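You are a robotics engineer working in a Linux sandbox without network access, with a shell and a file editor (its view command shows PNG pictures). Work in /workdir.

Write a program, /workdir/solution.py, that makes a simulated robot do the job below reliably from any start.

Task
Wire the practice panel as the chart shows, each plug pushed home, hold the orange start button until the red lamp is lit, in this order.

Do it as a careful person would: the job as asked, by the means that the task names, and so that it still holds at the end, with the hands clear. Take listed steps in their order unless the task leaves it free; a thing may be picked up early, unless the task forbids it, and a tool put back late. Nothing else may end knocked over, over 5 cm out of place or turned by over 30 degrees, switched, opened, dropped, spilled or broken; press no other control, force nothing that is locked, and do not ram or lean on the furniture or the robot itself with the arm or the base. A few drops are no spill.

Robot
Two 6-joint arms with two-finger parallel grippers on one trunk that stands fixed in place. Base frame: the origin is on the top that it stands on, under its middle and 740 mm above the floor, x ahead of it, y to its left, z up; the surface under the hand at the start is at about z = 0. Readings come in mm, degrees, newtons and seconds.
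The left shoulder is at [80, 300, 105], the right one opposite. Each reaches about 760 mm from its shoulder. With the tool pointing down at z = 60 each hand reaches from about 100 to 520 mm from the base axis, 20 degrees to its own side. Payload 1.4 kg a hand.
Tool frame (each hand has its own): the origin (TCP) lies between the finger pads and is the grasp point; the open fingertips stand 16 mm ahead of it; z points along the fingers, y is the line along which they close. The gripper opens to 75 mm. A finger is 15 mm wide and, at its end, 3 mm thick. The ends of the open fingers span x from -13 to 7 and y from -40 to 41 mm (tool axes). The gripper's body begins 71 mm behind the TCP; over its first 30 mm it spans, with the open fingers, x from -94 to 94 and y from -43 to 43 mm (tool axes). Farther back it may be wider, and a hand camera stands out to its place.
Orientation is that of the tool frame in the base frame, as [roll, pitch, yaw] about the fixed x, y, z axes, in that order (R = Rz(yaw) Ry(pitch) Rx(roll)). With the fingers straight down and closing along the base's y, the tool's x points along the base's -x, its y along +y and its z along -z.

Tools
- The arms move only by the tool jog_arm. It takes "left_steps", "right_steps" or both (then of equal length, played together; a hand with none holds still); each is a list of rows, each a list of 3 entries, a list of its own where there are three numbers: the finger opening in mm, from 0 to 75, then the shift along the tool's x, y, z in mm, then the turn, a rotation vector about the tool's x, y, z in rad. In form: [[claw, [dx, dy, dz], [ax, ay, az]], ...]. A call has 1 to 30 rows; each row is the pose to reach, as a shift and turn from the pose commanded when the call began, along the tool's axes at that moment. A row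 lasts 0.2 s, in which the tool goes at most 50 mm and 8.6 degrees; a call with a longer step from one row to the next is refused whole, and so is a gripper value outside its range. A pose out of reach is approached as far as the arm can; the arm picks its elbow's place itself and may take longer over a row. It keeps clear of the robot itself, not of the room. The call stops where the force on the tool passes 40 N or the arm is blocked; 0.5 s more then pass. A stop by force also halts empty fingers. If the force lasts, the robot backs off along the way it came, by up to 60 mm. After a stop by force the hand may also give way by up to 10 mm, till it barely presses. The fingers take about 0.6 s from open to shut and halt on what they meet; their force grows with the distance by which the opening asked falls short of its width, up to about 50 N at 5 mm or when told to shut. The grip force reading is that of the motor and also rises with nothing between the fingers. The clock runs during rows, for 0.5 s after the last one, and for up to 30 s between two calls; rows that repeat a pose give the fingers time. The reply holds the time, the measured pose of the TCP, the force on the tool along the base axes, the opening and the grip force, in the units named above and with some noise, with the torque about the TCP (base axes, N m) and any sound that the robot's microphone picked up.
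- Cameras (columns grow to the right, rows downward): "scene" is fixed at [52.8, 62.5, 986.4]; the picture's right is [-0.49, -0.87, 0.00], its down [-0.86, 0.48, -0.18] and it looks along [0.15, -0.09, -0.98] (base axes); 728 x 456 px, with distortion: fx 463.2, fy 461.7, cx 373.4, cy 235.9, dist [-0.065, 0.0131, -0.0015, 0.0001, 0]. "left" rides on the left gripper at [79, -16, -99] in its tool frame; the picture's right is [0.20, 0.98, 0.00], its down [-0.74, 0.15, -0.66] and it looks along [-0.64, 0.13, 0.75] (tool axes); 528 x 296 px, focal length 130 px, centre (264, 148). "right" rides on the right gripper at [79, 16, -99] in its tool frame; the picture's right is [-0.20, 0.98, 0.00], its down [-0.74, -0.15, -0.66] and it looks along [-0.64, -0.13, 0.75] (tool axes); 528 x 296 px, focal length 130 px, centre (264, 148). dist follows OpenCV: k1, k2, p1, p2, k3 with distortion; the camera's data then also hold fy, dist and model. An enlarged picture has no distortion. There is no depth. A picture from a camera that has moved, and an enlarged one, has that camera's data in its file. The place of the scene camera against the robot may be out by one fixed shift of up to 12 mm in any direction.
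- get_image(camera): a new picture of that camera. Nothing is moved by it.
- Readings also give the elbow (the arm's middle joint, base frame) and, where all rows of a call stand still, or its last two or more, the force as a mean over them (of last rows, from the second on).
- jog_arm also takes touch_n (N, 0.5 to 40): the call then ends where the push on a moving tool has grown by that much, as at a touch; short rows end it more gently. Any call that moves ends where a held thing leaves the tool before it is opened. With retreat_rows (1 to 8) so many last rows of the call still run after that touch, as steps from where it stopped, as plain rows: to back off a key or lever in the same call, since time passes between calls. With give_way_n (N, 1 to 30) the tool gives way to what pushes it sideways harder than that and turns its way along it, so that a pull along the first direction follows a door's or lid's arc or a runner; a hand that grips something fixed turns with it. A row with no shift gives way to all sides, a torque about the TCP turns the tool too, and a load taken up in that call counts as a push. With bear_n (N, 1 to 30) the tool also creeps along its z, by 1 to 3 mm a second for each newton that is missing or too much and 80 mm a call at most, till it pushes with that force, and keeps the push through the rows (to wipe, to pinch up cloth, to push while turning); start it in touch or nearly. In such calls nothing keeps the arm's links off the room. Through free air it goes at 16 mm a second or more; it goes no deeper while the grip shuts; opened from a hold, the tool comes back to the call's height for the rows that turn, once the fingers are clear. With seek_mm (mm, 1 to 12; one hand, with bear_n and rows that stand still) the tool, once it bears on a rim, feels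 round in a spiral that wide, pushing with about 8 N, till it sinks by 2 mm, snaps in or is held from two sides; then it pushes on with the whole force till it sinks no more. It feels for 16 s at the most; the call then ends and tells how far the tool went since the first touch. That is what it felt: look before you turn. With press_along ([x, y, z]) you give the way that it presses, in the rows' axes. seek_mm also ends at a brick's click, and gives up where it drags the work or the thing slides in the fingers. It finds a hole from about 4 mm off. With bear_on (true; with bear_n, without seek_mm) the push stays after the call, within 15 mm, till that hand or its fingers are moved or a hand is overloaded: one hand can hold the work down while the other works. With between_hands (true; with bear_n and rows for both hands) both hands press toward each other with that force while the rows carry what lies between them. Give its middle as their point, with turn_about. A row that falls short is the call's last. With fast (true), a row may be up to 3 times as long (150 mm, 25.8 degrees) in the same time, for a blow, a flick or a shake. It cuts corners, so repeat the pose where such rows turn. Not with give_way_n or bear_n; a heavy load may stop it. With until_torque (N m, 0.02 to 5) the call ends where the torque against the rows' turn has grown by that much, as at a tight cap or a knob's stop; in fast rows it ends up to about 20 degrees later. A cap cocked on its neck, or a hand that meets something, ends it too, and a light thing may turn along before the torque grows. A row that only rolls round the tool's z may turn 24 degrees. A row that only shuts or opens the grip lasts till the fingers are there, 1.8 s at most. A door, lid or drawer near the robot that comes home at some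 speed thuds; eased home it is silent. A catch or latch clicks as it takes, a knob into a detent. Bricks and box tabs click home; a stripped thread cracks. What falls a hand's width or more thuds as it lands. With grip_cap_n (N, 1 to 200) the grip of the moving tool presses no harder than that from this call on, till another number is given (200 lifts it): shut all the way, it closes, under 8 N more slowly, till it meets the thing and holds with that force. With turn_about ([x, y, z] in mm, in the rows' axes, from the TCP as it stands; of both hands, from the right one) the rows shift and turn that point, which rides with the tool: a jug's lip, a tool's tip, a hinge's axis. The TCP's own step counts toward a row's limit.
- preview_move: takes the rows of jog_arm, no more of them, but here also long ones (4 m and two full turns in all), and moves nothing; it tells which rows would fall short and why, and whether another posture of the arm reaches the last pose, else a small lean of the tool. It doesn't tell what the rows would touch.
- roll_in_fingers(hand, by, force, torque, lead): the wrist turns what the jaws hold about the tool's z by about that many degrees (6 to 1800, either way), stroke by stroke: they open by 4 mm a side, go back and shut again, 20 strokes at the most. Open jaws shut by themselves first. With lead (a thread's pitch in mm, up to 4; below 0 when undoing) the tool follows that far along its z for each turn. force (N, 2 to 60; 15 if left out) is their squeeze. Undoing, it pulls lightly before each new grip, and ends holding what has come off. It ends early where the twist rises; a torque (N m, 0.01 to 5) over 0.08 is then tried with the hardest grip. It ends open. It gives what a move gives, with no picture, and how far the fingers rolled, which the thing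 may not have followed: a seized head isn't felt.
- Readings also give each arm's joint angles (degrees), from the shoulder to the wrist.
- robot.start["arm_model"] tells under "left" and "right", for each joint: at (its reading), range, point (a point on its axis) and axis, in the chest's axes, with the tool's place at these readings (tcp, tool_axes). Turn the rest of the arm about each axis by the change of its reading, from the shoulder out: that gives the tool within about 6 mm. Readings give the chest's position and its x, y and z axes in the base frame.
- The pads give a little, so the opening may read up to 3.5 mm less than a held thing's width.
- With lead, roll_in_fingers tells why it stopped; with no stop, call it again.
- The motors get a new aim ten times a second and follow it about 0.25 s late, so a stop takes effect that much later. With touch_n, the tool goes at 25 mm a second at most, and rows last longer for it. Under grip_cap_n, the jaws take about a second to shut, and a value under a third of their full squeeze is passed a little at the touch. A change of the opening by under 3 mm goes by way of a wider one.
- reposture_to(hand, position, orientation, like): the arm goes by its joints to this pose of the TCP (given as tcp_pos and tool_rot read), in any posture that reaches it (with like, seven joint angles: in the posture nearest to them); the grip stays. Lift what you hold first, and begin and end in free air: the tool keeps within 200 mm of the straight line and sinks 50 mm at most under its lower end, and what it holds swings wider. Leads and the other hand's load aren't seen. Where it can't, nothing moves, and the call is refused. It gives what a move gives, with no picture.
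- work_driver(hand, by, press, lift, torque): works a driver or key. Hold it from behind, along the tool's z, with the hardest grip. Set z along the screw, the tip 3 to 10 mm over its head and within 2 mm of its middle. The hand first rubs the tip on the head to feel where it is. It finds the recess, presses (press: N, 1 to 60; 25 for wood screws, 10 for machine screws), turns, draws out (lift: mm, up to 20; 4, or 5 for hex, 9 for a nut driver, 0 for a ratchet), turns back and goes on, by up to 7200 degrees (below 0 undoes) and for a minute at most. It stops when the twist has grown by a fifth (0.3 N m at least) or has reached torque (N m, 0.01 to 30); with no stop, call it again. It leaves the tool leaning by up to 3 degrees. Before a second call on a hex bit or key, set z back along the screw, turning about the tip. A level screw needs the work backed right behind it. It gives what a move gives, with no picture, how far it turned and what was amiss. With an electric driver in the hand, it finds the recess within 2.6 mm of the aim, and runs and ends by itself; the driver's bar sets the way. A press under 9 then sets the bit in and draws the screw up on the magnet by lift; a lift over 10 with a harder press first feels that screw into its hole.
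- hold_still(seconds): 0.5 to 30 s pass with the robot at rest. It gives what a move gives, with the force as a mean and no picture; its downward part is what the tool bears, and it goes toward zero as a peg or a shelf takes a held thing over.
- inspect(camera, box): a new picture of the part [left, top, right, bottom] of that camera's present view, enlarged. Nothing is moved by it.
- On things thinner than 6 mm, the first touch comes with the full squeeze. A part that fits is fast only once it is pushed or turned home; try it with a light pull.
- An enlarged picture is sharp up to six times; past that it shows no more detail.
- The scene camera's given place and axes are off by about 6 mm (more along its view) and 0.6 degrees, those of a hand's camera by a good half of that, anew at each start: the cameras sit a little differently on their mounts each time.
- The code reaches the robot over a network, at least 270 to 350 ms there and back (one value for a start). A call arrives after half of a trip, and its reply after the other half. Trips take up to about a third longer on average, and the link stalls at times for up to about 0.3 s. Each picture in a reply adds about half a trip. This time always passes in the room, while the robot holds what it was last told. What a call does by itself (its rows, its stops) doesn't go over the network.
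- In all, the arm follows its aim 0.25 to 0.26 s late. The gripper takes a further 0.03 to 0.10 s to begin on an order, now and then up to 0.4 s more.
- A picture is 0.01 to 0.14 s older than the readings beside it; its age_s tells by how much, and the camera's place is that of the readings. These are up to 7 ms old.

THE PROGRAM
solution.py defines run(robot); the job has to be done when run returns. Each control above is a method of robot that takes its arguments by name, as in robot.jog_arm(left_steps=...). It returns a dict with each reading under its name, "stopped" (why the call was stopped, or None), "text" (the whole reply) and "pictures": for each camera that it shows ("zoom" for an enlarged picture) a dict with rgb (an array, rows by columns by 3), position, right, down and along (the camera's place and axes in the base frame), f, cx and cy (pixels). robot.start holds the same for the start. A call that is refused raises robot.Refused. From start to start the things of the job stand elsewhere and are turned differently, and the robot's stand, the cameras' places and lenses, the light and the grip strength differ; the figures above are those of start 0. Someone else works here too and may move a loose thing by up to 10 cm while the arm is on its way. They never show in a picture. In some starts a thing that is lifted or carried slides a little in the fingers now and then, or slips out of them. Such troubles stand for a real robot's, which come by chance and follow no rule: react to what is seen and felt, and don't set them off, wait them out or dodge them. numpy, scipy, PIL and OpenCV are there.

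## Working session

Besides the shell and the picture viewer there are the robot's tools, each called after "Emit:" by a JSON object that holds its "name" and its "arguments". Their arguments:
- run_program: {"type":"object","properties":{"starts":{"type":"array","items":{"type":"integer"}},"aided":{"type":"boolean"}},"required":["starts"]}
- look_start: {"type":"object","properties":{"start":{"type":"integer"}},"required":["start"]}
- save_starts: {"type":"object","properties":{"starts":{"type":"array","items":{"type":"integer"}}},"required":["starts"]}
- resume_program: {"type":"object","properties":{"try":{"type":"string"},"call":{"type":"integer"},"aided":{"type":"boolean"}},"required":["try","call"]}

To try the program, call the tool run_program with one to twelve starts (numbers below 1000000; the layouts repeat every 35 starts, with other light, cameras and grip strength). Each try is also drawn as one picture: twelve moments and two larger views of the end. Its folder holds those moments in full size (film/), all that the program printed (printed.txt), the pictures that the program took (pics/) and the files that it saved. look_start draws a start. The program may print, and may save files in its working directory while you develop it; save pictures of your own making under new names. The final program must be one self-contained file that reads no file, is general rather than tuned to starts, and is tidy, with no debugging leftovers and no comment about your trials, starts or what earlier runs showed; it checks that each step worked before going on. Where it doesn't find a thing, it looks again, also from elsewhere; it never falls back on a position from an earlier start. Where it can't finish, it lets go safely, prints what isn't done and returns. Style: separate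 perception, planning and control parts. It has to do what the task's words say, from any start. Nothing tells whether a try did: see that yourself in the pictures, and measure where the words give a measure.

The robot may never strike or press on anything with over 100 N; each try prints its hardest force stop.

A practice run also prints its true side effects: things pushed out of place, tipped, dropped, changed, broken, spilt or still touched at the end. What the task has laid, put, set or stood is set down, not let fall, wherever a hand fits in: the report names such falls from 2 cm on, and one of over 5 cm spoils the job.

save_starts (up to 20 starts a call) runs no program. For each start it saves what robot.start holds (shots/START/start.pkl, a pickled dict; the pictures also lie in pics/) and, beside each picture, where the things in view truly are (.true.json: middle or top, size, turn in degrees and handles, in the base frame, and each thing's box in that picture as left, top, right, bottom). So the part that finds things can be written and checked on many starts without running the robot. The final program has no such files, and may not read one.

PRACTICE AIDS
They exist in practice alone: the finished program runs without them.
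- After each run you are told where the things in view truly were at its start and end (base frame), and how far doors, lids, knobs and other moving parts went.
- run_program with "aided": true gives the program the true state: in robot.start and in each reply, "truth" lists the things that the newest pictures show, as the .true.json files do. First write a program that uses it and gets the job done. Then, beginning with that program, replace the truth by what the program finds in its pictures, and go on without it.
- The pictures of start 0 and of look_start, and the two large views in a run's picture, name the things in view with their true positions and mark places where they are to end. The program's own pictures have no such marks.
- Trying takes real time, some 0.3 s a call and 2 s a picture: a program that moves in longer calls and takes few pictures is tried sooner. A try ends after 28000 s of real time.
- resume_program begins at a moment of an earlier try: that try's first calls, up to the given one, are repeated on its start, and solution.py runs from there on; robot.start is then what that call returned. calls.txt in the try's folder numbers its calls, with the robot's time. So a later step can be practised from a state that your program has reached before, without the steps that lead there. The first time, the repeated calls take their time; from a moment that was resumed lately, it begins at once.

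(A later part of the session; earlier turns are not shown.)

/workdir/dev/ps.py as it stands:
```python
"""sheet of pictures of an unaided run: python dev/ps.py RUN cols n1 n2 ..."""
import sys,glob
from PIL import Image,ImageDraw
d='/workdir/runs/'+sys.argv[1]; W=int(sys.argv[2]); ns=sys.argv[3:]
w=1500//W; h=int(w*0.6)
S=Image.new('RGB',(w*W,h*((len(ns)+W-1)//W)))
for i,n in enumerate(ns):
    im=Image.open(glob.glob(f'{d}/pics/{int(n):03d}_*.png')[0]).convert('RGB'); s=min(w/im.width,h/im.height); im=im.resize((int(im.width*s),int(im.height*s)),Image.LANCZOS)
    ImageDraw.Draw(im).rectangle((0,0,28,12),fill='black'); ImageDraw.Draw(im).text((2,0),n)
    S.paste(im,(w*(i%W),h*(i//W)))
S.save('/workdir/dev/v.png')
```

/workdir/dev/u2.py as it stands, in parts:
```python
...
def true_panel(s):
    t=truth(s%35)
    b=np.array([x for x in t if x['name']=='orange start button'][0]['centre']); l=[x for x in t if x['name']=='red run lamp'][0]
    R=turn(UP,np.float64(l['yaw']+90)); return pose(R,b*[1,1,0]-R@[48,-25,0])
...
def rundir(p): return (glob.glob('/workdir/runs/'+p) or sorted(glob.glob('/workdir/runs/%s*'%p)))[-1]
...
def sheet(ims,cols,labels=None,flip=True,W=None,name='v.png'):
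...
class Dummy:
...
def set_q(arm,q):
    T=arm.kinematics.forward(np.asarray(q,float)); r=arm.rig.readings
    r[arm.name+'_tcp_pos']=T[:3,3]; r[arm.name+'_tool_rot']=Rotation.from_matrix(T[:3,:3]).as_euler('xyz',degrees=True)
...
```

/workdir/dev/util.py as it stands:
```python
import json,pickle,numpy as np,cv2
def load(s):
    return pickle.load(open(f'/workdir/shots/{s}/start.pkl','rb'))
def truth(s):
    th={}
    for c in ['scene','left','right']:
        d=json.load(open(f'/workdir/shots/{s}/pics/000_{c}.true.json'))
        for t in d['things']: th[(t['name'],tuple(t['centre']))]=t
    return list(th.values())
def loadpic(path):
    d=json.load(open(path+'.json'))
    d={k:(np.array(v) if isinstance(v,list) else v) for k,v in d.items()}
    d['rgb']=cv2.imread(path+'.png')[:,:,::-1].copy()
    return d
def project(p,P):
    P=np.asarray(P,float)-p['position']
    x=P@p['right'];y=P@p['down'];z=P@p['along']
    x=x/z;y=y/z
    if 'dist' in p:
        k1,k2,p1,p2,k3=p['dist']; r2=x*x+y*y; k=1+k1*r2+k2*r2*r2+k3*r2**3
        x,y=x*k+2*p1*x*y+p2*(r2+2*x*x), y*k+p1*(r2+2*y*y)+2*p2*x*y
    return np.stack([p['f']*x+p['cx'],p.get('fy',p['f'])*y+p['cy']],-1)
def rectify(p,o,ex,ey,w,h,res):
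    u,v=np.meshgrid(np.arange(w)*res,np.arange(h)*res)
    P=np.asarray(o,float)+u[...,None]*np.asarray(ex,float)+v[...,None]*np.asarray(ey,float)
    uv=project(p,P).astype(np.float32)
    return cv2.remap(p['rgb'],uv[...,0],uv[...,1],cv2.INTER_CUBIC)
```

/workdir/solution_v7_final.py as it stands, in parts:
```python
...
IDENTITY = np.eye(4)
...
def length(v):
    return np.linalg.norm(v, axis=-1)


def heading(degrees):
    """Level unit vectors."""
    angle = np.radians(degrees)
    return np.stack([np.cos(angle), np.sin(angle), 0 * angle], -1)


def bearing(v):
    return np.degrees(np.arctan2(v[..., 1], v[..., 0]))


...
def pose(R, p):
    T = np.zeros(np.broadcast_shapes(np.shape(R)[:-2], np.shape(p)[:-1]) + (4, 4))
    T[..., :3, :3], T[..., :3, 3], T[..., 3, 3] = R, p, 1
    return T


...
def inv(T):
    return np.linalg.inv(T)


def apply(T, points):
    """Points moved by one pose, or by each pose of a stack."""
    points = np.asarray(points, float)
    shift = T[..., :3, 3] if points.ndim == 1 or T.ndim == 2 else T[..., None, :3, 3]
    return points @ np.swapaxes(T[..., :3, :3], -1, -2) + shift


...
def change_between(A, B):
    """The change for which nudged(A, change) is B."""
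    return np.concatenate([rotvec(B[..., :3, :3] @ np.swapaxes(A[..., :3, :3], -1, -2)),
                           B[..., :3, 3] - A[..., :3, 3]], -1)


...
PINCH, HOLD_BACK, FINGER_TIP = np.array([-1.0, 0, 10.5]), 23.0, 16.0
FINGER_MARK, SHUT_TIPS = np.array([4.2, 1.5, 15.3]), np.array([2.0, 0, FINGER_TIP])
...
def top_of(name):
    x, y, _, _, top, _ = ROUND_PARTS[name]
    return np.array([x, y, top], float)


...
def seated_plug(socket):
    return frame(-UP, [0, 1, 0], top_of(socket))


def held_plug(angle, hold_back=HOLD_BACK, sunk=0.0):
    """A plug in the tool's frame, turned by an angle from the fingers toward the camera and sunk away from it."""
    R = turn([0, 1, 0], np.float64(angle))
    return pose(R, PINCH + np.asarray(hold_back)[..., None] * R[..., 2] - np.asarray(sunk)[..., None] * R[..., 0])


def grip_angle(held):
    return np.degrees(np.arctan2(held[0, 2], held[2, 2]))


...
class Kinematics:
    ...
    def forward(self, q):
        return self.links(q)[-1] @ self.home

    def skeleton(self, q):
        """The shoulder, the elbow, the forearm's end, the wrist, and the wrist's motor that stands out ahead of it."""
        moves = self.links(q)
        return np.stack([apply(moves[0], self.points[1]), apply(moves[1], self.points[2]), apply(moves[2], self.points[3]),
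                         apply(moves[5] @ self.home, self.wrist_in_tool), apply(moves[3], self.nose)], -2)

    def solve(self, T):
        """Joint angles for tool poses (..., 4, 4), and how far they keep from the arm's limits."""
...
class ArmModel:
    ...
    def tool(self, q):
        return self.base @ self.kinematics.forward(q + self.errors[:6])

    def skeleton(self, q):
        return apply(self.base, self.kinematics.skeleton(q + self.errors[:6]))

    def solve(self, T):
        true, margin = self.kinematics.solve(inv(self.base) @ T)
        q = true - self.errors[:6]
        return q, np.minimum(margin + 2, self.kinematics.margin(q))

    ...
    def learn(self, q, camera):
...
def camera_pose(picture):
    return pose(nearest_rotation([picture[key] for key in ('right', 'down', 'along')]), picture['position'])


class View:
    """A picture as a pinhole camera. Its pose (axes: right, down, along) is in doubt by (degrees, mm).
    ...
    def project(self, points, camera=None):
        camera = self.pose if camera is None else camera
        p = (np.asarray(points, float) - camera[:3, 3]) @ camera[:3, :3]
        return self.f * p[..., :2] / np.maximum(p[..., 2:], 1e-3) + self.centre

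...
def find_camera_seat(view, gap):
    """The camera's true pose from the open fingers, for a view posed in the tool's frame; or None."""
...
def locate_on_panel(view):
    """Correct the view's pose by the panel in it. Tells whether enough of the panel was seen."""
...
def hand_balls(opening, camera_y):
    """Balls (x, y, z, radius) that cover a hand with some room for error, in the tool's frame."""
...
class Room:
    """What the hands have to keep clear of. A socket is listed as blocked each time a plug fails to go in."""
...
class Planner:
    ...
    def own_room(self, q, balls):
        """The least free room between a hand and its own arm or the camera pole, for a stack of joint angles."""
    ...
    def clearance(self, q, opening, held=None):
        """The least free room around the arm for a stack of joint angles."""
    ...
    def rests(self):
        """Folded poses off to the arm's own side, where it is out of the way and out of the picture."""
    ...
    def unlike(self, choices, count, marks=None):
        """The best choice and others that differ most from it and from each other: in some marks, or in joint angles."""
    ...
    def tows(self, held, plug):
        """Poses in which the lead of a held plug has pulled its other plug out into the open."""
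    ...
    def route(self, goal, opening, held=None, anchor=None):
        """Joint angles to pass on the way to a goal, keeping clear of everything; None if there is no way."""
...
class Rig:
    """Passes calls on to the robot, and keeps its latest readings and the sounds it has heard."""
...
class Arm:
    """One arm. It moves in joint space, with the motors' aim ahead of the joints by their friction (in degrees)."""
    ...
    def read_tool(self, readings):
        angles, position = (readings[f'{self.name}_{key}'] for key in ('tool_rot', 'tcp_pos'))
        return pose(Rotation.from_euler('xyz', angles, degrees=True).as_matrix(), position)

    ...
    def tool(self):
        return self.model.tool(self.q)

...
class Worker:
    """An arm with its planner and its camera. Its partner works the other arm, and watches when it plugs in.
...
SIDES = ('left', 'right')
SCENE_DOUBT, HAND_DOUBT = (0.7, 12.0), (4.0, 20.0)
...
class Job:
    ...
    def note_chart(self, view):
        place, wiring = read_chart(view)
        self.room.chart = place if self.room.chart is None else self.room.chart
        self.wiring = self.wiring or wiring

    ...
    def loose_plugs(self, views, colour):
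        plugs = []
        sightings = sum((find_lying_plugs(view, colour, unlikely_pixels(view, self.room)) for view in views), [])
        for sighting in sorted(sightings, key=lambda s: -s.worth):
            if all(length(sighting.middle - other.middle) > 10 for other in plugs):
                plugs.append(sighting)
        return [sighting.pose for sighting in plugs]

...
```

```bash
cd /workdir/dev && cat > rp.py <<'EOF'
"""offline replay of the pictures of an unaided run -> Job with learnt models"""
from u2 import *
from PIL import Image
def pic(path):
    d=json.load(open(path[:-4]+'.json')); d['rgb']=np.array(Image.open(path).convert('RGB')); return d
def pics(run): return sorted(glob.glob(rundir(run)+'/pics/*.png'),key=lambda p:int(os.path.basename(p).split('_')[0]))
def num(p): return int(os.path.basename(p).split('_')[0])
def make(run):
    s=int(rundir(run).split('start')[1])%35
    robot=Dummy(); robot.start=pickle.load(open(f'/workdir/shots/{s}/start.pkl','rb'))
    job=Job(robot); W=inv(true_panel(s))
    job.room=Room(W[:3,3]); p=pic(rundir(run)+'/pics/000_scene.png')
    if 'dist' in p and isinstance(p['dist'],list): pass
    job.scene=View(p,W@camera_pose(p),SCENE_DOUBT); locate_on_panel(job.scene); job.note_chart(job.scene)
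    left,right=(Arm(job.rig,n,W) for n in SIDES)
    job.workers=[Worker(job.room,left,right),Worker(job.room,right,left)]
    for w,q in zip(job.workers,job.workers[::-1]): w.partner=q; w.nominal=w.arm.model.seat.copy()
    return job
def whose(job,p):
    """the worker whose camera took the picture, with q set"""
    C=camera_pose(p)
    if C[2,3]>800: return None
    best=[]
    for w in job.workers:
        T=C@inv(w.nominal); q,m=w.arm.kinematics.solve(T); best.append((m,w,q))
    return best
EOF
cat > t30.py <<'EOF'
from rp import *
job=make('037_start714')
print(job.wiring, job.room.chart is not None)
for p in pics('037_start714')[3:24]:
    d=pic(p); b=whose(job,d)
    print(num(p),d['position'],d['f'],None if b is None else [(round(float(m),1),q) for m,w,q in b])
EOF
python t30.py
```

```text
{'red': ['+24 V', 'FUSE 1'], 'blue': ['0 V', 'RUN X2'], 'yellow': ['FUSE 2', 'START 13'], 'green': ['START 14', 'RUN X1']} True
1 [-10.1, 136.9, 991.4] 480.2 None
5 [128.6, 385.6, 236.4] 518.7 [(26.7, array([-59.9, -29.1, 112.7,  61.3,  90.4,   0.1])), (-252.4, array([ 84.8,  65.5,  13.8,  68.1, 103.5,  -2.7]))]
8 [130.2, 128.6, 267.0] 518.7 [(9.4, array([49.3, -1.3, 92.6, 78.6, 88.1, 19.4])), (-30.1, array([ 65.9,  54.1,  13.8, 118.1,  98.3,  72.9]))]
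9 [130.2, 128.6, 267.0] 213.3 [(9.4, array([49.3, -1.3, 92.6, 78.6, 88.1, 19.4])), (-30.1, array([ 65.9,  54.1,  13.8, 118.1,  98.3,  72.9]))]
12 [309.3, 255.6, 179.5] 518.7 [(10.0, array([  21.9,  -18.2,  117.5,   70.3,   50.5, -108. ])), (-124.6, array([  68.5,   66.1,   13.8,  140.2,   97.8, -178.5]))]
13 [309.3, 255.6, 179.5] 171.2 [(10.0, array([  21.9,  -18.2,  117.5,   70.3,   50.5, -108. ])), (-124.6, array([  68.5,   66.1,   13.8,  140.2,   97.8, -178.5]))]
15 [249.8, 172.7, 260.1] 518.7 [(9.5, array([ 56.2,  -0.1,  91.9,  78.5,  84.5, -56.7])), (-37.0, array([ 64.7,  41.1,  34.8, 113.8,  95.5, 155. ]))]
16 [249.8, 172.6, 260.1] 241.4 [(9.5, array([ 56.2,  -0. ,  91.9,  78.5,  84.5, -56.7])), (-37.0, array([ 64.7,  41. ,  34.9, 113.8,  95.5, 155. ]))]
20 [58.6, 160.5, 200.2] 616.9 [(34.5, array([ 56.2, -43.4, 129.6,  53.5,  99.6,  39.7])), (-80.2, array([ 81.9,  62.9,  13.8, 129. , 123.4,  79.2]))]
21 [58.6, 160.5, 200.1] 199.9 [(34.5, array([ 56.2, -43.4, 129.6,  53.5,  99.6,  39.7])), (-80.2, array([ 81.9,  62.9,  13.8, 129. , 123.4,  79.2]))]
24 [126.5, -385.5, 235.7] 518.7 [(-252.0, array([ 84.9,  65.6,  13.8,  68.1, 103.5,  -2.7])), (26.6, array([-60.2, -29.5, 113.1,  61.4,  90.3,  -0.2]))]
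27 [127.8, -68.8, 228.0] 526.7 [(-18.3, array([ 66.8,  22.2,  67.3, 106.3, 110.3, 106.7])), (28.0, array([67.6,  4. , 90.6, 60. , 93.3,  6.3]))]
28 [127.8, -68.8, 228.0] 266.4 [(-18.3, array([ 66.8,  22.2,  67.3, 106.3, 110.3, 106.7])), (28.0, array([67.6,  4. , 90.6, 60. , 93.3,  6.3]))]
31 [313.0, -210.5, 156.7] 307.1 [(-120.4, array([  66.6,   68.6,   13.8,  152.7,  101.2, -179.9])), (20.6, array([ 23.8, -16.8, 120.5,  56.7,  36.6, -97.4]))]
34 [83.5, 111.9, 236.0] 243.7 [(9.8, array([ 74.3,   2. ,  93.4,  78.2, 112.4,  20.3])), (6.6, array([ 75.3,  16.2,  75.9,  81.4, 112.4, 103.3]))]
37 [55.8, -152.3, 169.5] 277.2 [(-70.7, array([ 81.9,  67.5,  13.8, 147.2, 119.5, 103.2])), (34.5, array([ 61.2, -48.5, 140.5,  33.2,  90.1,  29.9]))]
40 [-10.1, 136.9, 991.4] 701.3 None
41 [-10.1, 136.9, 991.4] 713.2 None
44 [8.6, -124.4, 185.6] 234.1 [(11.9, array([80. , 33.6, 70.1, 76.1, 89.3, 77.8])), (20.2, array([ 71.3, -11.3, 123.9,  67.8,  89.4,  50. ]))]
47 [21.1, -151.4, 143.3] 433.4 [(8.7, array([78.5, 42.9, 65.9, 79.3, 86.8, 83.5])), (35.6, array([ 66.2, -13.6, 136.4,  52.4,  82.7,  37.9]))]
56 [22.8, -155.5, 158.3] 422.7 [(5.0, array([78.5, 43.4, 61.5, 83. , 87. , 84.2])), (31.4, array([ 65.6, -15.2, 133.9,  56.6,  82.9,  36.6]))]
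```

```bash
cd /workdir/dev && cat > t30.py <<'EOF'
from rp import *
run='037_start714'
job=make(run); P={num(p):p for p in pics(run)}
w=job.workers[0]; arm=w.arm
def at(w,n):
    d=pic(P[n]); q=w.arm.kinematics.solve(camera_pose(d)@inv(w.nominal))[0]; set_q(w.arm,q); return d
for n in (5,8,12,15,20):
    d=at(w,n); seat=find_camera_seat(View(d,arm.model.seat,(0,0)),74.)
    print(n,None if seat is None else seat[:3,3]-w.nominal[:3,3])
    if seat is not None: w.seats.append(seat[:3,3]); arm.model.seat=pose(seat[:3,:3],np.median(w.seats,0))
for n in (9,13,16,21,312,326,331,336,341,344,348,351,359,363,365,369,373,398,402,426,428):
    d=at(w,n); v=View(d,arm.camera,arm.model.doubt); before=arm.tool; ok=locate_on_panel(v)
    if ok: arm.model.learn(arm.q,v.pose)
    H=inv(arm.tool)@seated_plug('FUSE 2')
    print(n,ok,'q',arm.q,'shift',change_between(before,arm.tool),'pinch',apply(arm.tool,PINCH)-top_of('FUSE 2'),'angle %.1f'%grip_angle(H),'skew %.1f'%np.degrees(H[1,2]),'az %.0f'%bearing(arm.tool[:3,0]))
pickle.dump((arm.model.seat,arm.model.errors),open('m714.pkl','wb'))
EOF
python t30.py
```

```text
5 None
8 None
12 None
15 [ 13.3   3.5 -16.9]
20 [ 3.8  0.7 -3.8]
9 True q [49.3 -1.3 92.6 78.6 88.1 19.4] shift [ 1.   0.4  3.5  2.1 -3.9 -5. ] pinch [ 32.3 -53.  110.1] angle 8.0 skew 4.4 az 154
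13 True q [  21.9  -18.2  117.5   70.3   50.5 -108. ] shift [ 0.7  0.2 -0.6 -7.5 -0.5  1.1] pinch [62.2 -2.6 85.8] angle 35.0 skew -18.2 az 43
16 True q [ 56.2  -0.   91.9  78.5  84.5 -56.7] shift [-0.2 -0.4  0.5 -1.   0.7 -3.7] pinch [ 41.4 -63.2 106.7] angle 8.6 skew -4.7 az 70
21 True q [ 56.2 -43.4 129.6  53.5  99.6  39.7] shift [-0.4  0.9 -0.   8.5  0.4  5.2] pinch [  0.3 -18.3 103.3] angle 36.1 skew 19.2 az 178
312 True q [ 22.6 -10.1 115.8  79.7 112.8  98.7] shift [-1.2 -0.7 -0.1 -1.2  7.2 -2. ] pinch [ 82.5 117.8  46.2] angle 23.8 skew -0.2 az -102
326 True q [ 57.3 -31.2 125.3  61.3 101.6  21.6] shift [ 0.9 -0.   0.2  2.8 -7.4 -2.1] pinch [ 0.4  3.4 70.3] angle 27.0 skew -0.5 az 150
331 True q [ 50.6 -15.7 118.7  67.1  91.7  17.6] shift [-0.2  0.  -0.3 -0.9 -0.9 -1.2] pinch [-2.4 -1.3 47.7] angle 9.8 skew 0.7 az 150
336 True q [ 50.6 -15.9 119.4  66.7  91.8  17.6] shift [-0.1  0.1  0.2  0.6  0.5  0. ] pinch [-2.1 -0.  45.7] angle 9.8 skew 0.9 az 151
341 True q [ 50.6 -15.9 118.9  66.8  91.8  17.5] shift [-0.   0.   0.1  0.  -0.1  0.1] pinch [-1.5 -0.9 47.7] angle 10.0 skew 1.0 az 150
344 True q [ 50.7 -15.6 121.9  63.9  91.8  17.5] shift [ 0.   0.  -0.   0.2 -0.5  0.3] pinch [-1.5 -0.9 33.8] angle 9.7 skew 0.8 az 150
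348 True q [ 50.3 -14.3 122.8  62.6  91.6  17.3] shift [ 0.1  0.1 -0.2 -0.6 -0.3 -0.1] pinch [-1.1 -1.3 25.4] angle 8.6 skew 0.6 az 150
351 True q [ 50.3 -13.7 109.1  76.3  91.8  17.9] shift [-0.2 -0.2  0.2 -0.5  1.4 -0.5] pinch [-1.6  0.2 83.5] angle 8.5 skew 0.3 az 151
359 True q [ 10.8 -30.7 124.4  77.   93.7  27.4] shift [0.2 0.1 0.  0.1 1.5 1.4] pinch [ 10.4 130.5  63.8] angle 10.3 skew 0.6 az -160
363 True q [ 14.2 -20.9 119.1  82.3  98.1  61. ] shift [-0.7 -0.1  0.1 -0.4  3.3 -0.9] pinch [ 24.7 118.4  62.6] angle 7.6 skew -4.1 az -130
365 False q [ 32.2 -26.6 120.3  85.4  78.9 -60.8] shift [0. 0. 0. 0. 0. 0.] pinch [-12.3 100.7  71.7] angle 9.2 skew 4.9 az 91
369 True q [ 61.2 -31.4 122.5  64.8 108.1  34.5] shift [ 0.4 -0.2 -0.2  1.9 -2.7  0.1] pinch [-0.7  3.2 85.6] angle 30.5 skew 0.6 az 160
373 True q [ 63.1 -31.3 128.8  59.8 109.   35.6] shift [ 0.1  0.5  0.2  1.4 -0.6  0.2] pinch [-3.2  0.8 57. ] angle 29.5 skew -0.4 az 160
398 True q [ 61.  -31.5 122.6  64.5 108.4  34. ] shift [-0.1 -0.5 -0.2 -1.6  0.4 -0.1] pinch [ 1.2  3.6 85.7] angle 30.8 skew 0.3 az 160
402 True q [ 62.8 -31.1 128.4  59.8 108.7  35.2] shift [ 0.1  0.5  0.1  1.3 -0.4 -0.4] pinch [-2.4  0.1 57.5] angle 29.3 skew -0.2 az 159
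426 True q [ 60.8 -31.2 122.5  64.8 108.2  33.8] shift [-0.1 -0.6 -0.1 -1.6  0.5  0.2] pinch [ 1.   4.7 84.9] angle 30.4 skew 0.1 az 160
428 True q [ 62.9 -31.9 128.9  59.9 108.8  35.9] shift [ 0.2  0.6  0.1  1.4 -0.6  0.2] pinch [-3.7  1.2 58. ] angle 29.5 skew 0.2 az 160
```

```bash
cd /workdir && python dev/ps.py 037_start714 3 5 8 12 15 20 24 && sed -n 116,173p parts/c_pictures.py
```

```text
def profiles(view, image, pixels, normals, steps):
    along = np.stack([-normals[:, 1], normals[:, 0]], 1)
    lines = pixels[:, None] + steps[:, None] * normals[:, None]
    return sum(view.sample(lines + k * along[:, None], image) for k in (-0.7, 0, 0.7)) / 3


def steepest(rise, offsets):
    """The offset of each row's peak, near ones preferred, and its height (0 where there is none)."""
    best = (rise[:, 1:-1] * (1 - 0.4 * (offsets[1:-1] / offsets[-1]) ** 2)).argmax(1) + 1
    before, peak, after = (rise[np.arange(len(best)), best + k] for k in (-1, 0, 1))
    fraction = np.clip(0.5 * (after - before) / np.maximum(2 * peak - before - after, 1e-6), -1, 1)
    return offsets[best] + 0.5 * fraction, peak * ((peak >= before) & (peak >= after))


def find_edges(view, image, pixels, normals, reach):
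    """Where the image rises most steeply along each normal within reach pixels, and by how much."""
    steps = np.arange(-reach - 1.5, reach + 1.75, 0.5)
    profile = profiles(view, image, pixels, normals, steps)
    offsets, heights = steepest(profile[:, 4:] - profile[:, :-4], steps[2:-2])
    return pixels + offsets[:, None] * normals, heights * view.shows(pixels, 2)


def centre_edges(view, pixels, normals):
    """Edges moved to where the colour changes fastest, which does not favour the darker side."""
    steps = np.arange(-3, 3.25, 0.5)
    profile = profiles(view, view.rgb.astype(np.float32), pixels, normals, steps)
    mix = (profile * unit(profile[:, -1] - profile[:, 0])[:, None]).sum(-1)
    offsets, heights = steepest(mix[:, 4:] - mix[:, :-4], steps[2:-2])
    return pixels + (offsets * (heights > 0))[:, None] * normals


def find_fingertip(view, tip):
    """The pixel of a dark fingertip that is near the given point; None where it does not stand out."""
    end, root, beside = view.project([tip, tip + [0, np.sign(tip[1]), -10], tip + [0, 1, 0]])
    along = unit(end - root)
    steps = np.arange(-16, 10, 0.1)[:, None, None] * along + np.arange(-12, 12, 0.1)[:, None] * [along[1], -along[0]]
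    pixels = end + length(beside - end) * steps
    patch = view.sample(pixels).max(2)
    dark, light = np.percentile(patch[:30], 8), np.median(patch)
    count, labels = cv2.connectedComponents((patch < (dark + light) / 2).astype(np.uint8))
    finger = labels == 1 + np.bincount(labels[0], minlength=count + 1)[1:].argmax()
    widths = finger.sum(1) / 10
    last = np.flatnonzero(np.r_[9, widths[1:]] > 1.2)[-1]
    if light < 1.5 * dark + 10 or not 60 < last < len(widths) - 5 or not 2 < widths[last - 25] < 9:
        return None
    return pixels[last - 20:last][finger[last - 20:last]].mean(0)


def find_camera_seat(view, gap):
    """The camera's true pose from the open fingers, for a view posed in the tool's frame; or None."""
    tips = np.array([FINGER_MARK + [0, gap / 2, 0]] * 2) * [[1, 1, 1], [1, -1, 1]]
    pixels = [find_fingertip(view, tip) for tip in tips]
    if any(pixel is None for pixel in pixels):
        return None
    result = least_squares(lambda shift: (view.project(tips, shifted(view.pose, shift)) - pixels).ravel(), np.zeros(3))
    return shifted(view.pose, result.x) if length(result.fun) < 0.8 * view.scale_at(tips[0]) else None
```

View /workdir/dev/v.png

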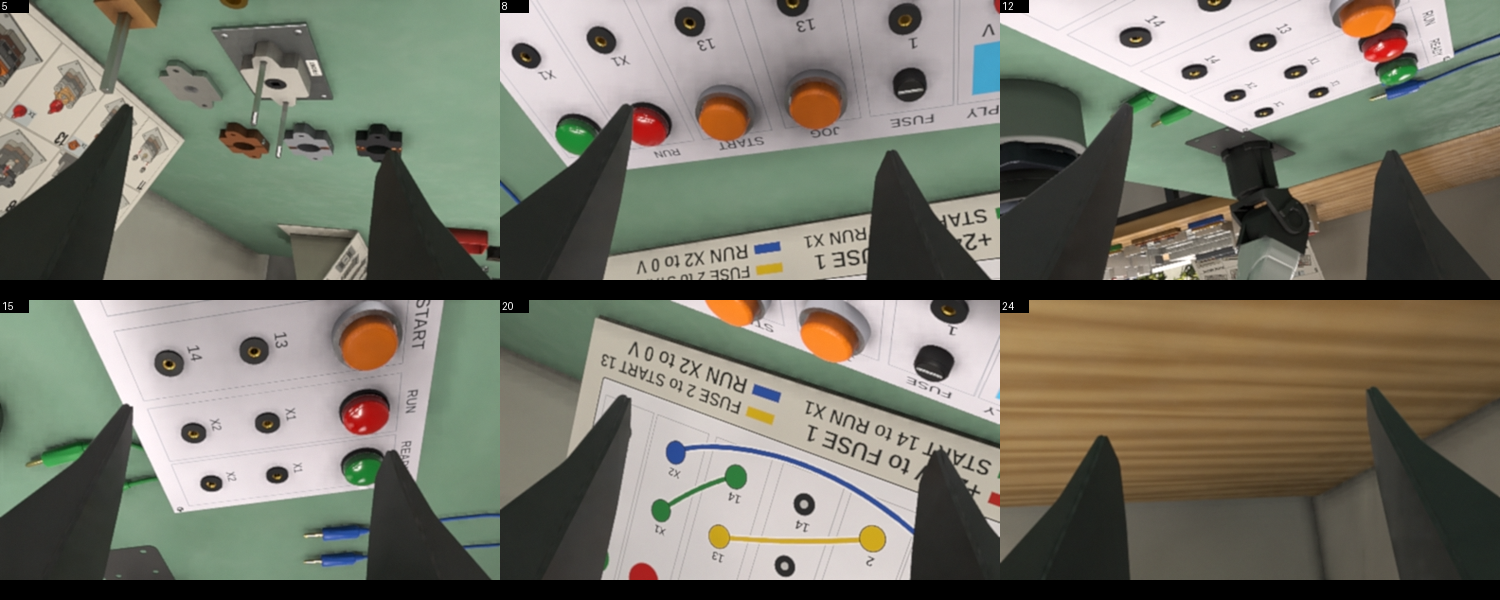

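```bash
cd /workdir/dev && cat > t31.py <<'EOF'
"""finger pictures of all unaided runs: single-picture seats against composite seats"""
from rp import *
start=pickle.load(open('/workdir/shots/0/start.pkl','rb'))
robot=Dummy(); robot.start=start; rig=Rig(robot)
arms={n:Arm(rig,n,IDENTITY) for n in SIDES}
data={}
for d in sorted(glob.glob('/workdir/runs/03[67]_*')):
    run=os.path.basename(d); sets={'left':[],'right':[]}
    for p in pics(run)[3:40]:
        j=json.load(open(p[:-4]+'.json'))
        if j['position'][2]>800:
            if num(p)>3: break
            continue
        for n,a in arms.items():
            c=View(dict(rgb=np.zeros((296,528,3)),**{k:j[k] for k in('f','cx','cy')}),a.model.seat,(0,0)).project(FINGER_MARK*[1,0,0.7])
            m=a.kinematics.solve(camera_pose(j)@inv(a.model.seat))[1]
            if j['f']>400 and length(c-[264,148])<32 and m>0: sets[n].append(pic(p))
    data[run]=sets
    for n,ds in sets.items():
        nominal=arms[n].model.seat
        out=[]
        for j in ds:
            s=find_camera_seat(View(j,nominal,(0,0)),74.)
            out.append('-' if s is None else '%.1f'%((s[:3,3]-nominal[:3,3])@nominal[:3,2]))
        print(run,n,out)
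pickle.dump(data,open('fingers.pkl','wb'))
EOF
python t31.py
```

```text
036_start700 left ['5.4', '5.2']
036_start700 right ['2.4', '2.1']
036_start701 left ['-', '3.6']
036_start701 right ['-0.7', '-1.8']
036_start702 left ['-0.3', '-', '-0.2']
036_start702 right ['7.4', '-', '7.4']
036_start703 left ['-', '-', '-', '-', '-1.3']
036_start703 right ['-', '-', '-', '4.2', '4.2']
036_start704 left ['-', '-5.5', '-7.1', '-', '-5.7', '-']
036_start704 right ['-', '10.3', '-', '10.3']
036_start705 left ['-', '-', '-', '0.5', '-0.4', '-']
036_start705 right ['-', '-2.7', '-', '-', '-', '-2.9']
036_start706 left ['5.6', '-', '-', '-', '6.0']
036_start706 right ['-', '-2.7', '-2.9']
036_start707 left ['8.4', '-', '-', '-', '8.4', '-']
036_start707 right ['-', '-', '7.7', '-', '-', '7.9']
036_start708 left ['1.3', '-', '-', '-', '1.5']
036_start708 right ['-', '1.2', '0.9']
036_start709 left ['1.0', '-', '-0.9', '1.0']
036_start709 right ['0.2', '-']
036_start710 left ['3.4', '3.2']
036_start710 right ['-0.3', '-0.2']
036_start711 left ['1.2', '1.1', '-']
036_start711 right ['2.8', '1.6', '-']
037_start712 left ['2.4', '-', '2.1']
037_start712 right ['-', '2.2', '2.5']
037_start713 left ['-', '-0.7', '-0.6']
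037_start713 right ['-1.9', '-2.0']
037_start714 left ['-', '-', '-', '-21.1']
037_start714 right ['-1.3', '-1.4']
037_start715 left ['-', '-', '7.8']
037_start715 right ['-', '2.4', '2.0']
037_start716 left ['5.7', '-', '-', '5.5', '-']
037_start716 right ['-', '4.6', '2.2', '-', '4.6']
037_start717 left ['4.6', '-', '4.4']
037_start717 right ['-5.8', '-5.9']
037_start718 left ['-', '-', '-', '-', '9.3', '-']
037_start718 right ['-', '-2.1', '-', '-', '-', '-2.2']
037_start719 left ['-2.1', '-2.1', '-']
037_start719 right ['1.0', '-', '-', '-', '-7.8']
037_start720 left ['7.3', '0.6', '7.3']
037_start720 right ['-', '4.2', '4.3']
037_start721 left ['-1.4', '-', '-', '-', '-1.5', '-']
037_start721 right ['-', '2.7', '1.1', '-', '2.7']
037_start722 left ['6.4', '-', '6.3']
037_start722 right ['6.3', '6.1']
037_start723 left ['-', '-0.8', '-0.6']
037_start723 right ['1.9']
```

```bash
cd /workdir/dev && cat > t32.py <<'EOF'
from rp import *
run='037_start713'
job=make(run); P={num(p):p for p in pics(run)}
L,w=job.workers; arm=w.arm
job.room.seated={s:c for c,p in job.wiring.items() for s in p if c!='blue'}
set_q(L.arm,L.arm.model.solve(L.planner.rests()[0].tool)[0])
def at(w,n):
    d=pic(P[n]); q=w.arm.kinematics.solve(camera_pose(d)@inv(w.nominal))[0]; set_q(w.arm,q); return d
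for n in (589,591,593,597,601):
    d=at(w,n); v=View(d,arm.camera,arm.model.doubt); ok=locate_on_panel(v)
    if ok: arm.model.learn(arm.q,v.pose)
    print(n,ok,arm.q)
at(w,608); q0=arm.q; print(q0)
at(w,610); print(arm.q,arm.kinematics.limits.T,arm.tool[:3,3],arm.model.foot)
held=held_plug(30)
print('clear',w.planner.clearance(arm.q[None],12,held),w.planner.clearance(arm.q[None],74),'own',w.planner.own_room(arm.q[None],hand_balls(12,16)))
for c in w.planner.rests()[:4]:
    g=arm.model.solve(c.tool)[0]; print(g,w.planner.route(g,74.),w.planner.route(g,12.,held))
print(w.planner.route(q0,12.,held))
path=np.linspace(arm.q,q0,12); print(w.planner.clearance(path,12,held))
EOF
python t32.py
```

```text
589 True [ 62.8  -7.3 102.8  57.3  83.9 -46.4]
591 True [ 63.8 -55.  153.5  23.6  94.3  31.3]
593 True [64.2 16.5 72.  81.2 97.2 72.5]
597 True [ 70.   -1.3 102.1  46.5  85.2  -8.9]
601 True [ 70.6  -1.2 107.7  40.7  86.3  -8.9]
[ 70.1  -1.1 108.9  39.1  85.9  -9. ]
[-62.7 -41.  119.3 178.3 100.3 174.7] [[-148.  -88.    2.  -88.    2. -118.]
 [ 173.  118.  175.   88.  178.  118.]] [-252.9 -290.2  317.8] [-160.7 -416.6    1. ]
clear [-3.9] [-3.9] own [-4.1]
[-58.7 -27.8 110.7  59.7  92.9  -0.2] None None
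[-44.1 -27.7 110.7  59.6  92.5  -0.4] None None
[-73.4 -28.  110.7  59.7  93.2   0. ] None None
[-58.9 -19.5 106.2  55.8  92.7  -0.3] None None
None
[ -3.9 -31.9 -39.6 -33.5 -12.5   7.3  34.1  67.7  89.5  75.5  16.9  10.3]
```

```bash
cd /workdir/dev && cat >> t32.py <<'EOF'
print('---')
K=arm.kinematics; T=arm.read_tool(arm.rig.readings)
print('wrist from foot',apply(T,K.wrist_in_tool)-K.foot, 'tool z',T[:3,2])
def reach(q):
    wr=K.skeleton(q)[...,3,:]-K.foot
    return (wr*heading((q[...,0]-K.zero[0])*K.signs[0])).sum(-1)
r=least_squares(lambda q:change_between(K.forward(q),T),np.array([110,-60,100,60,90,0.])); print('other branch',r.x,r.cost,reach(r.x))
set_q(arm,q0)
v=View(pic(P[579]),job.scene.pose,SCENE_DOUBT); plug=job.loose_plugs([v],'blue')[0]; print('plug',plug[:3,3],plug[:3,2],'left foot',L.arm.model.foot)
for c in w.planner.unlike(w.planner.tows(held,plug)[:12],3):
    g=arm.model.solve(c.tool)[0]; rt=w.planner.route(g,12.,held); print('cost %.1f'%c.cost,c.tool[:3,3],g,reach(g)); 
    if rt is not None: print(rt,reach(rt))
for c in w.planner.rests()[:2]: print('rest',reach(arm.model.solve(c.tool)[0]))
print('tight views',[float('%.0f'%reach(np.array(q))) for q in ([63.8,-55,153.5,23.6,94.3,31.3],[56.2,-43.4,129.6,53.5,99.6,39.7],[57.3,-31.2,125.3,61.3,101.6,21.6])])
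EOF
python t32.py | sed -n '/---/,$p'; python - <<'EOF'
import pickle
s=pickle.load(open('/workdir/shots/0/start.pkl','rb')); print([k for k in s if 'joint' in k], s['left_joint angles'] if 'left_joint angles' in s else None)
EOF
grep -n "joint" /workdir/dev/mock.py /workdir/dev/hooks.py | head
```

```text
---
wrist from foot [  1.2  -2.4 395.5] tool z [-0.6  0.8 -0.2]
other branch [117.9 -66.9 116.6  53.7  80.2  -5.2] 1.7298039355238993e-22 -2.724596662955138
plug [-132.3   25.     5.8] [ 0.9 -0.5 -0. ] left foot [-175.   190.1    0. ]
cost 1.1 [-364.4 -187.7  226.1] [131.2 -13.8  96.   57.2  91.   -1.1] 239.68601850224746
[[ 70.1 -46.1 123.9  31.6  85.9  -9. ]
 [131.2 -58.8 111.   49.7  91.   -1.1]
 [131.2 -13.8  96.   57.2  91.   -1.1]] [126.2  23.3 239.7]
cost 1.2 [ -65.4 -240.4  226.1] [ 59.3 -33.8 107.3  66.8  89.6  -2.2] 138.38053159150854
[[ 70.1 -11.1 108.9  39.1  85.9  -9. ]
 [ 59.3 -33.8 107.3  66.8  89.6  -2.2]] [270.5 138.4]
cost 1.5 [-496.1  -74.1  146.1] [134.3  37.1  48.3  67.3  91.3  -0.9] 452.6273152987361
rest 177.46113402741742
rest 178.21507159656812
tight views [118.0, 127.0, 163.0]
['left_joint angles', 'right_joint angles'] [0.5, 25.0, 0.0, 76.2, 79.4, 89.3, 0.6]
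/workdir/dev/hooks.py:38:    extra=[l.replace('the commanded pose','cp')[:90+60*(control=='preview_move')] for l in r['text'].split('\n') if not l.startswith(('left_','right_','time','chest','stops so far')) and 'joints allow' not in l and control not in('inspect','get_image','hold_still') and 'every row' not in l]
```

```bash
cd /workdir/dev && cat > t33.py <<'EOF'
from rp import *
start=pickle.load(open('/workdir/shots/0/start.pkl','rb'))
robot=Dummy(); robot.start=start; rig=Rig(robot)
arms={n:Arm(rig,n,IDENTITY) for n in SIDES}
data=pickle.load(open('fingers.pkl','rb'))
P={num(p):p for p in pics('037_start714')}; data['037_start714']['left'].append(pic(P[20]))
def warp(j,j0):
    s=j0['f']/j['f']; M=np.array([[s,0,(j0['cx']-.5)-s*(j['cx']-.5)],[0,s,(j0['cy']-.5)-s*(j['cy']-.5)]])
    return cv2.warpAffine(j['rgb'],M,j0['rgb'].shape[1::-1],flags=cv2.INTER_CUBIC,borderMode=cv2.BORDER_REPLICATE)
ims=[];lab=[]
for run,sets in data.items():
    for n,ds in sets.items():
        nominal=arms[n].model.seat
        def est(j):
            s=find_camera_seat(View(j,nominal,(0,0)),74.)
            return '    -' if s is None else '%5.1f'%((s[:3,3]-nominal[:3,3])@nominal[:3,2])
        W=[warp(j,ds[0]) for j in ds]
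        mx=[est(dict(ds[0],rgb=np.max(W[:k+1],0))) for k in range(len(ds))]
        print(run[-3:],n[0],'single',''.join(est(j) for j in ds).ljust(30),'| max',''.join(mx).ljust(30),'| mean',est(dict(ds[0],rgb=np.mean(W,0))))
        if mx[-1].strip()=='-' or run[-3:] in('714',): ims.append(np.max(W,0)); lab.append(run[-3:]+n)
sheet(ims,3,lab,flip=False)
EOF
python t33.py
```

```text
700 l single   5.4  5.2                     | max   5.4  5.0                     | mean   5.0
700 r single   2.4  2.1                     | max   2.4  2.4                     | mean   2.5
701 l single     -  3.6                     | max     -  3.6                     | mean     -
701 r single  -0.7 -1.8                     | max  -0.7 -0.7                     | mean  -1.3
702 l single  -0.3    - -0.2                | max  -0.3 -0.3 -0.3                | mean  -0.3
702 r single   7.4    -  7.4                | max   7.4  7.3  7.3                | mean   7.3
703 l single     -    -    -    - -1.3      | max     - -1.2 -1.4 -1.4 -1.3      | mean  -1.3
703 r single     -    -    -  4.2  4.2      | max     -    -    -    -    -      | mean   4.0
704 l single     - -5.5 -7.1    - -5.7    - | max     -    - -5.9 -5.9 -5.8    - | mean  -5.7
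704 r single     - 10.3    - 10.3           | max     -    -    -    -           | mean  10.4
705 l single     -    -    -  0.5 -0.4    - | max     -    - -0.6 -0.5 -0.5    - | mean  -0.3
705 r single     - -2.7    -    -    - -2.9 | max     -    -    -    -    -    - | mean  -2.6
706 l single   5.6    -    -    -  6.0      | max   5.6  5.7  5.7  5.7  5.7      | mean   5.6
706 r single     - -2.7 -2.9                | max     -    -    -                | mean  -2.2
707 l single   8.4    -    -    -  8.4    - | max   8.4  8.3  8.3  8.3  8.4    - | mean   8.2
707 r single     -    -  7.7    -    -  7.9 | max     -    -    -    -    -    - | mean   7.8
708 l single   1.3    -    -    -  1.5      | max   1.3  1.3  1.3  1.4  1.4      | mean   1.4
708 r single     -  1.2  0.9                | max     -    -    -                | mean     -
709 l single   1.0    - -0.9  1.0           | max   1.0  1.1  1.1  1.1           | mean   1.0
709 r single   0.2    -                     | max   0.2  0.3                     | mean   0.3
710 l single   3.4  3.2                     | max   3.4  3.3                     | mean   3.3
710 r single  -0.3 -0.2                     | max  -0.3 -0.3                     | mean  -0.3
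711 l single   1.2  1.1    -                | max   1.2  1.3    -                | mean   1.7
711 r single   2.8  1.6    -                | max   2.8  2.8  2.8                | mean   2.8
712 l single   2.4    -  2.1                | max   2.4  2.3  2.4                | mean   2.3
712 r single     -  2.2  2.5                | max     -    -    -                | mean     -
713 l single     - -0.7 -0.6                | max     - -0.7 -0.7                | mean  -0.6
713 r single  -1.9 -2.0                     | max  -1.9 -2.0                     | mean  -2.0
714 l single     -    -    --21.1 -4.3      | max     - -4.1 -4.1 -4.1 -4.0      | mean  -4.1
714 r single  -1.3 -1.4                     | max  -1.3 -1.5                     | mean  -1.3
715 l single     -    -  7.8                | max     -    -  7.8                | mean   7.7
715 r single     -  2.4  2.0                | max     -    -    -                | mean     -
716 l single   5.7    -    -  5.5    -      | max   5.7  5.4  5.5  5.6    -      | mean   5.4
716 r single     -  4.6  2.2    -  4.6      | max     -    -    -    -    -      | mean   4.7
717 l single   4.6    -  4.4                | max   4.6    -  4.5                | mean   4.5
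717 r single  -5.8 -5.9                     | max  -5.8 -5.9                     | mean  -6.3
718 l single     -    -    -    -  9.3    - | max     -  9.3  9.3  9.3  9.3    - | mean   9.4
718 r single     - -2.1    -    -    - -2.2 | max     -    -    -    -    -    - | mean  -2.1
719 l single  -2.1 -2.1    -                | max  -2.1 -2.1    -                | mean     -
719 r single   1.0    -    -    - -7.8      | max   1.0  1.0  1.0  1.0  1.0      | mean   1.0
720 l single   7.3  0.6  7.3                | max   7.3  7.3  7.3                | mean   7.3
720 r single     -  4.2  4.3                | max     -  4.2  4.3                | mean   4.3
721 l single  -1.4    -    -    - -1.5    - | max  -1.4    - -1.7 -1.7 -1.6    - | mean  -1.6
721 r single     -  2.7  1.1    -  2.7      | max     -    -    -    -    -      | mean   2.9
722 l single   6.4    -  6.3                | max   6.4  6.4  6.4                | mean   6.4
722 r single   6.3  6.1                     | max   6.3  6.2                     | mean   6.1
723 l single     - -0.8 -0.6                | max     - -0.8 -0.8                | mean  -0.8
723 r single   1.9                          | max   1.9                          | mean   1.9
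```

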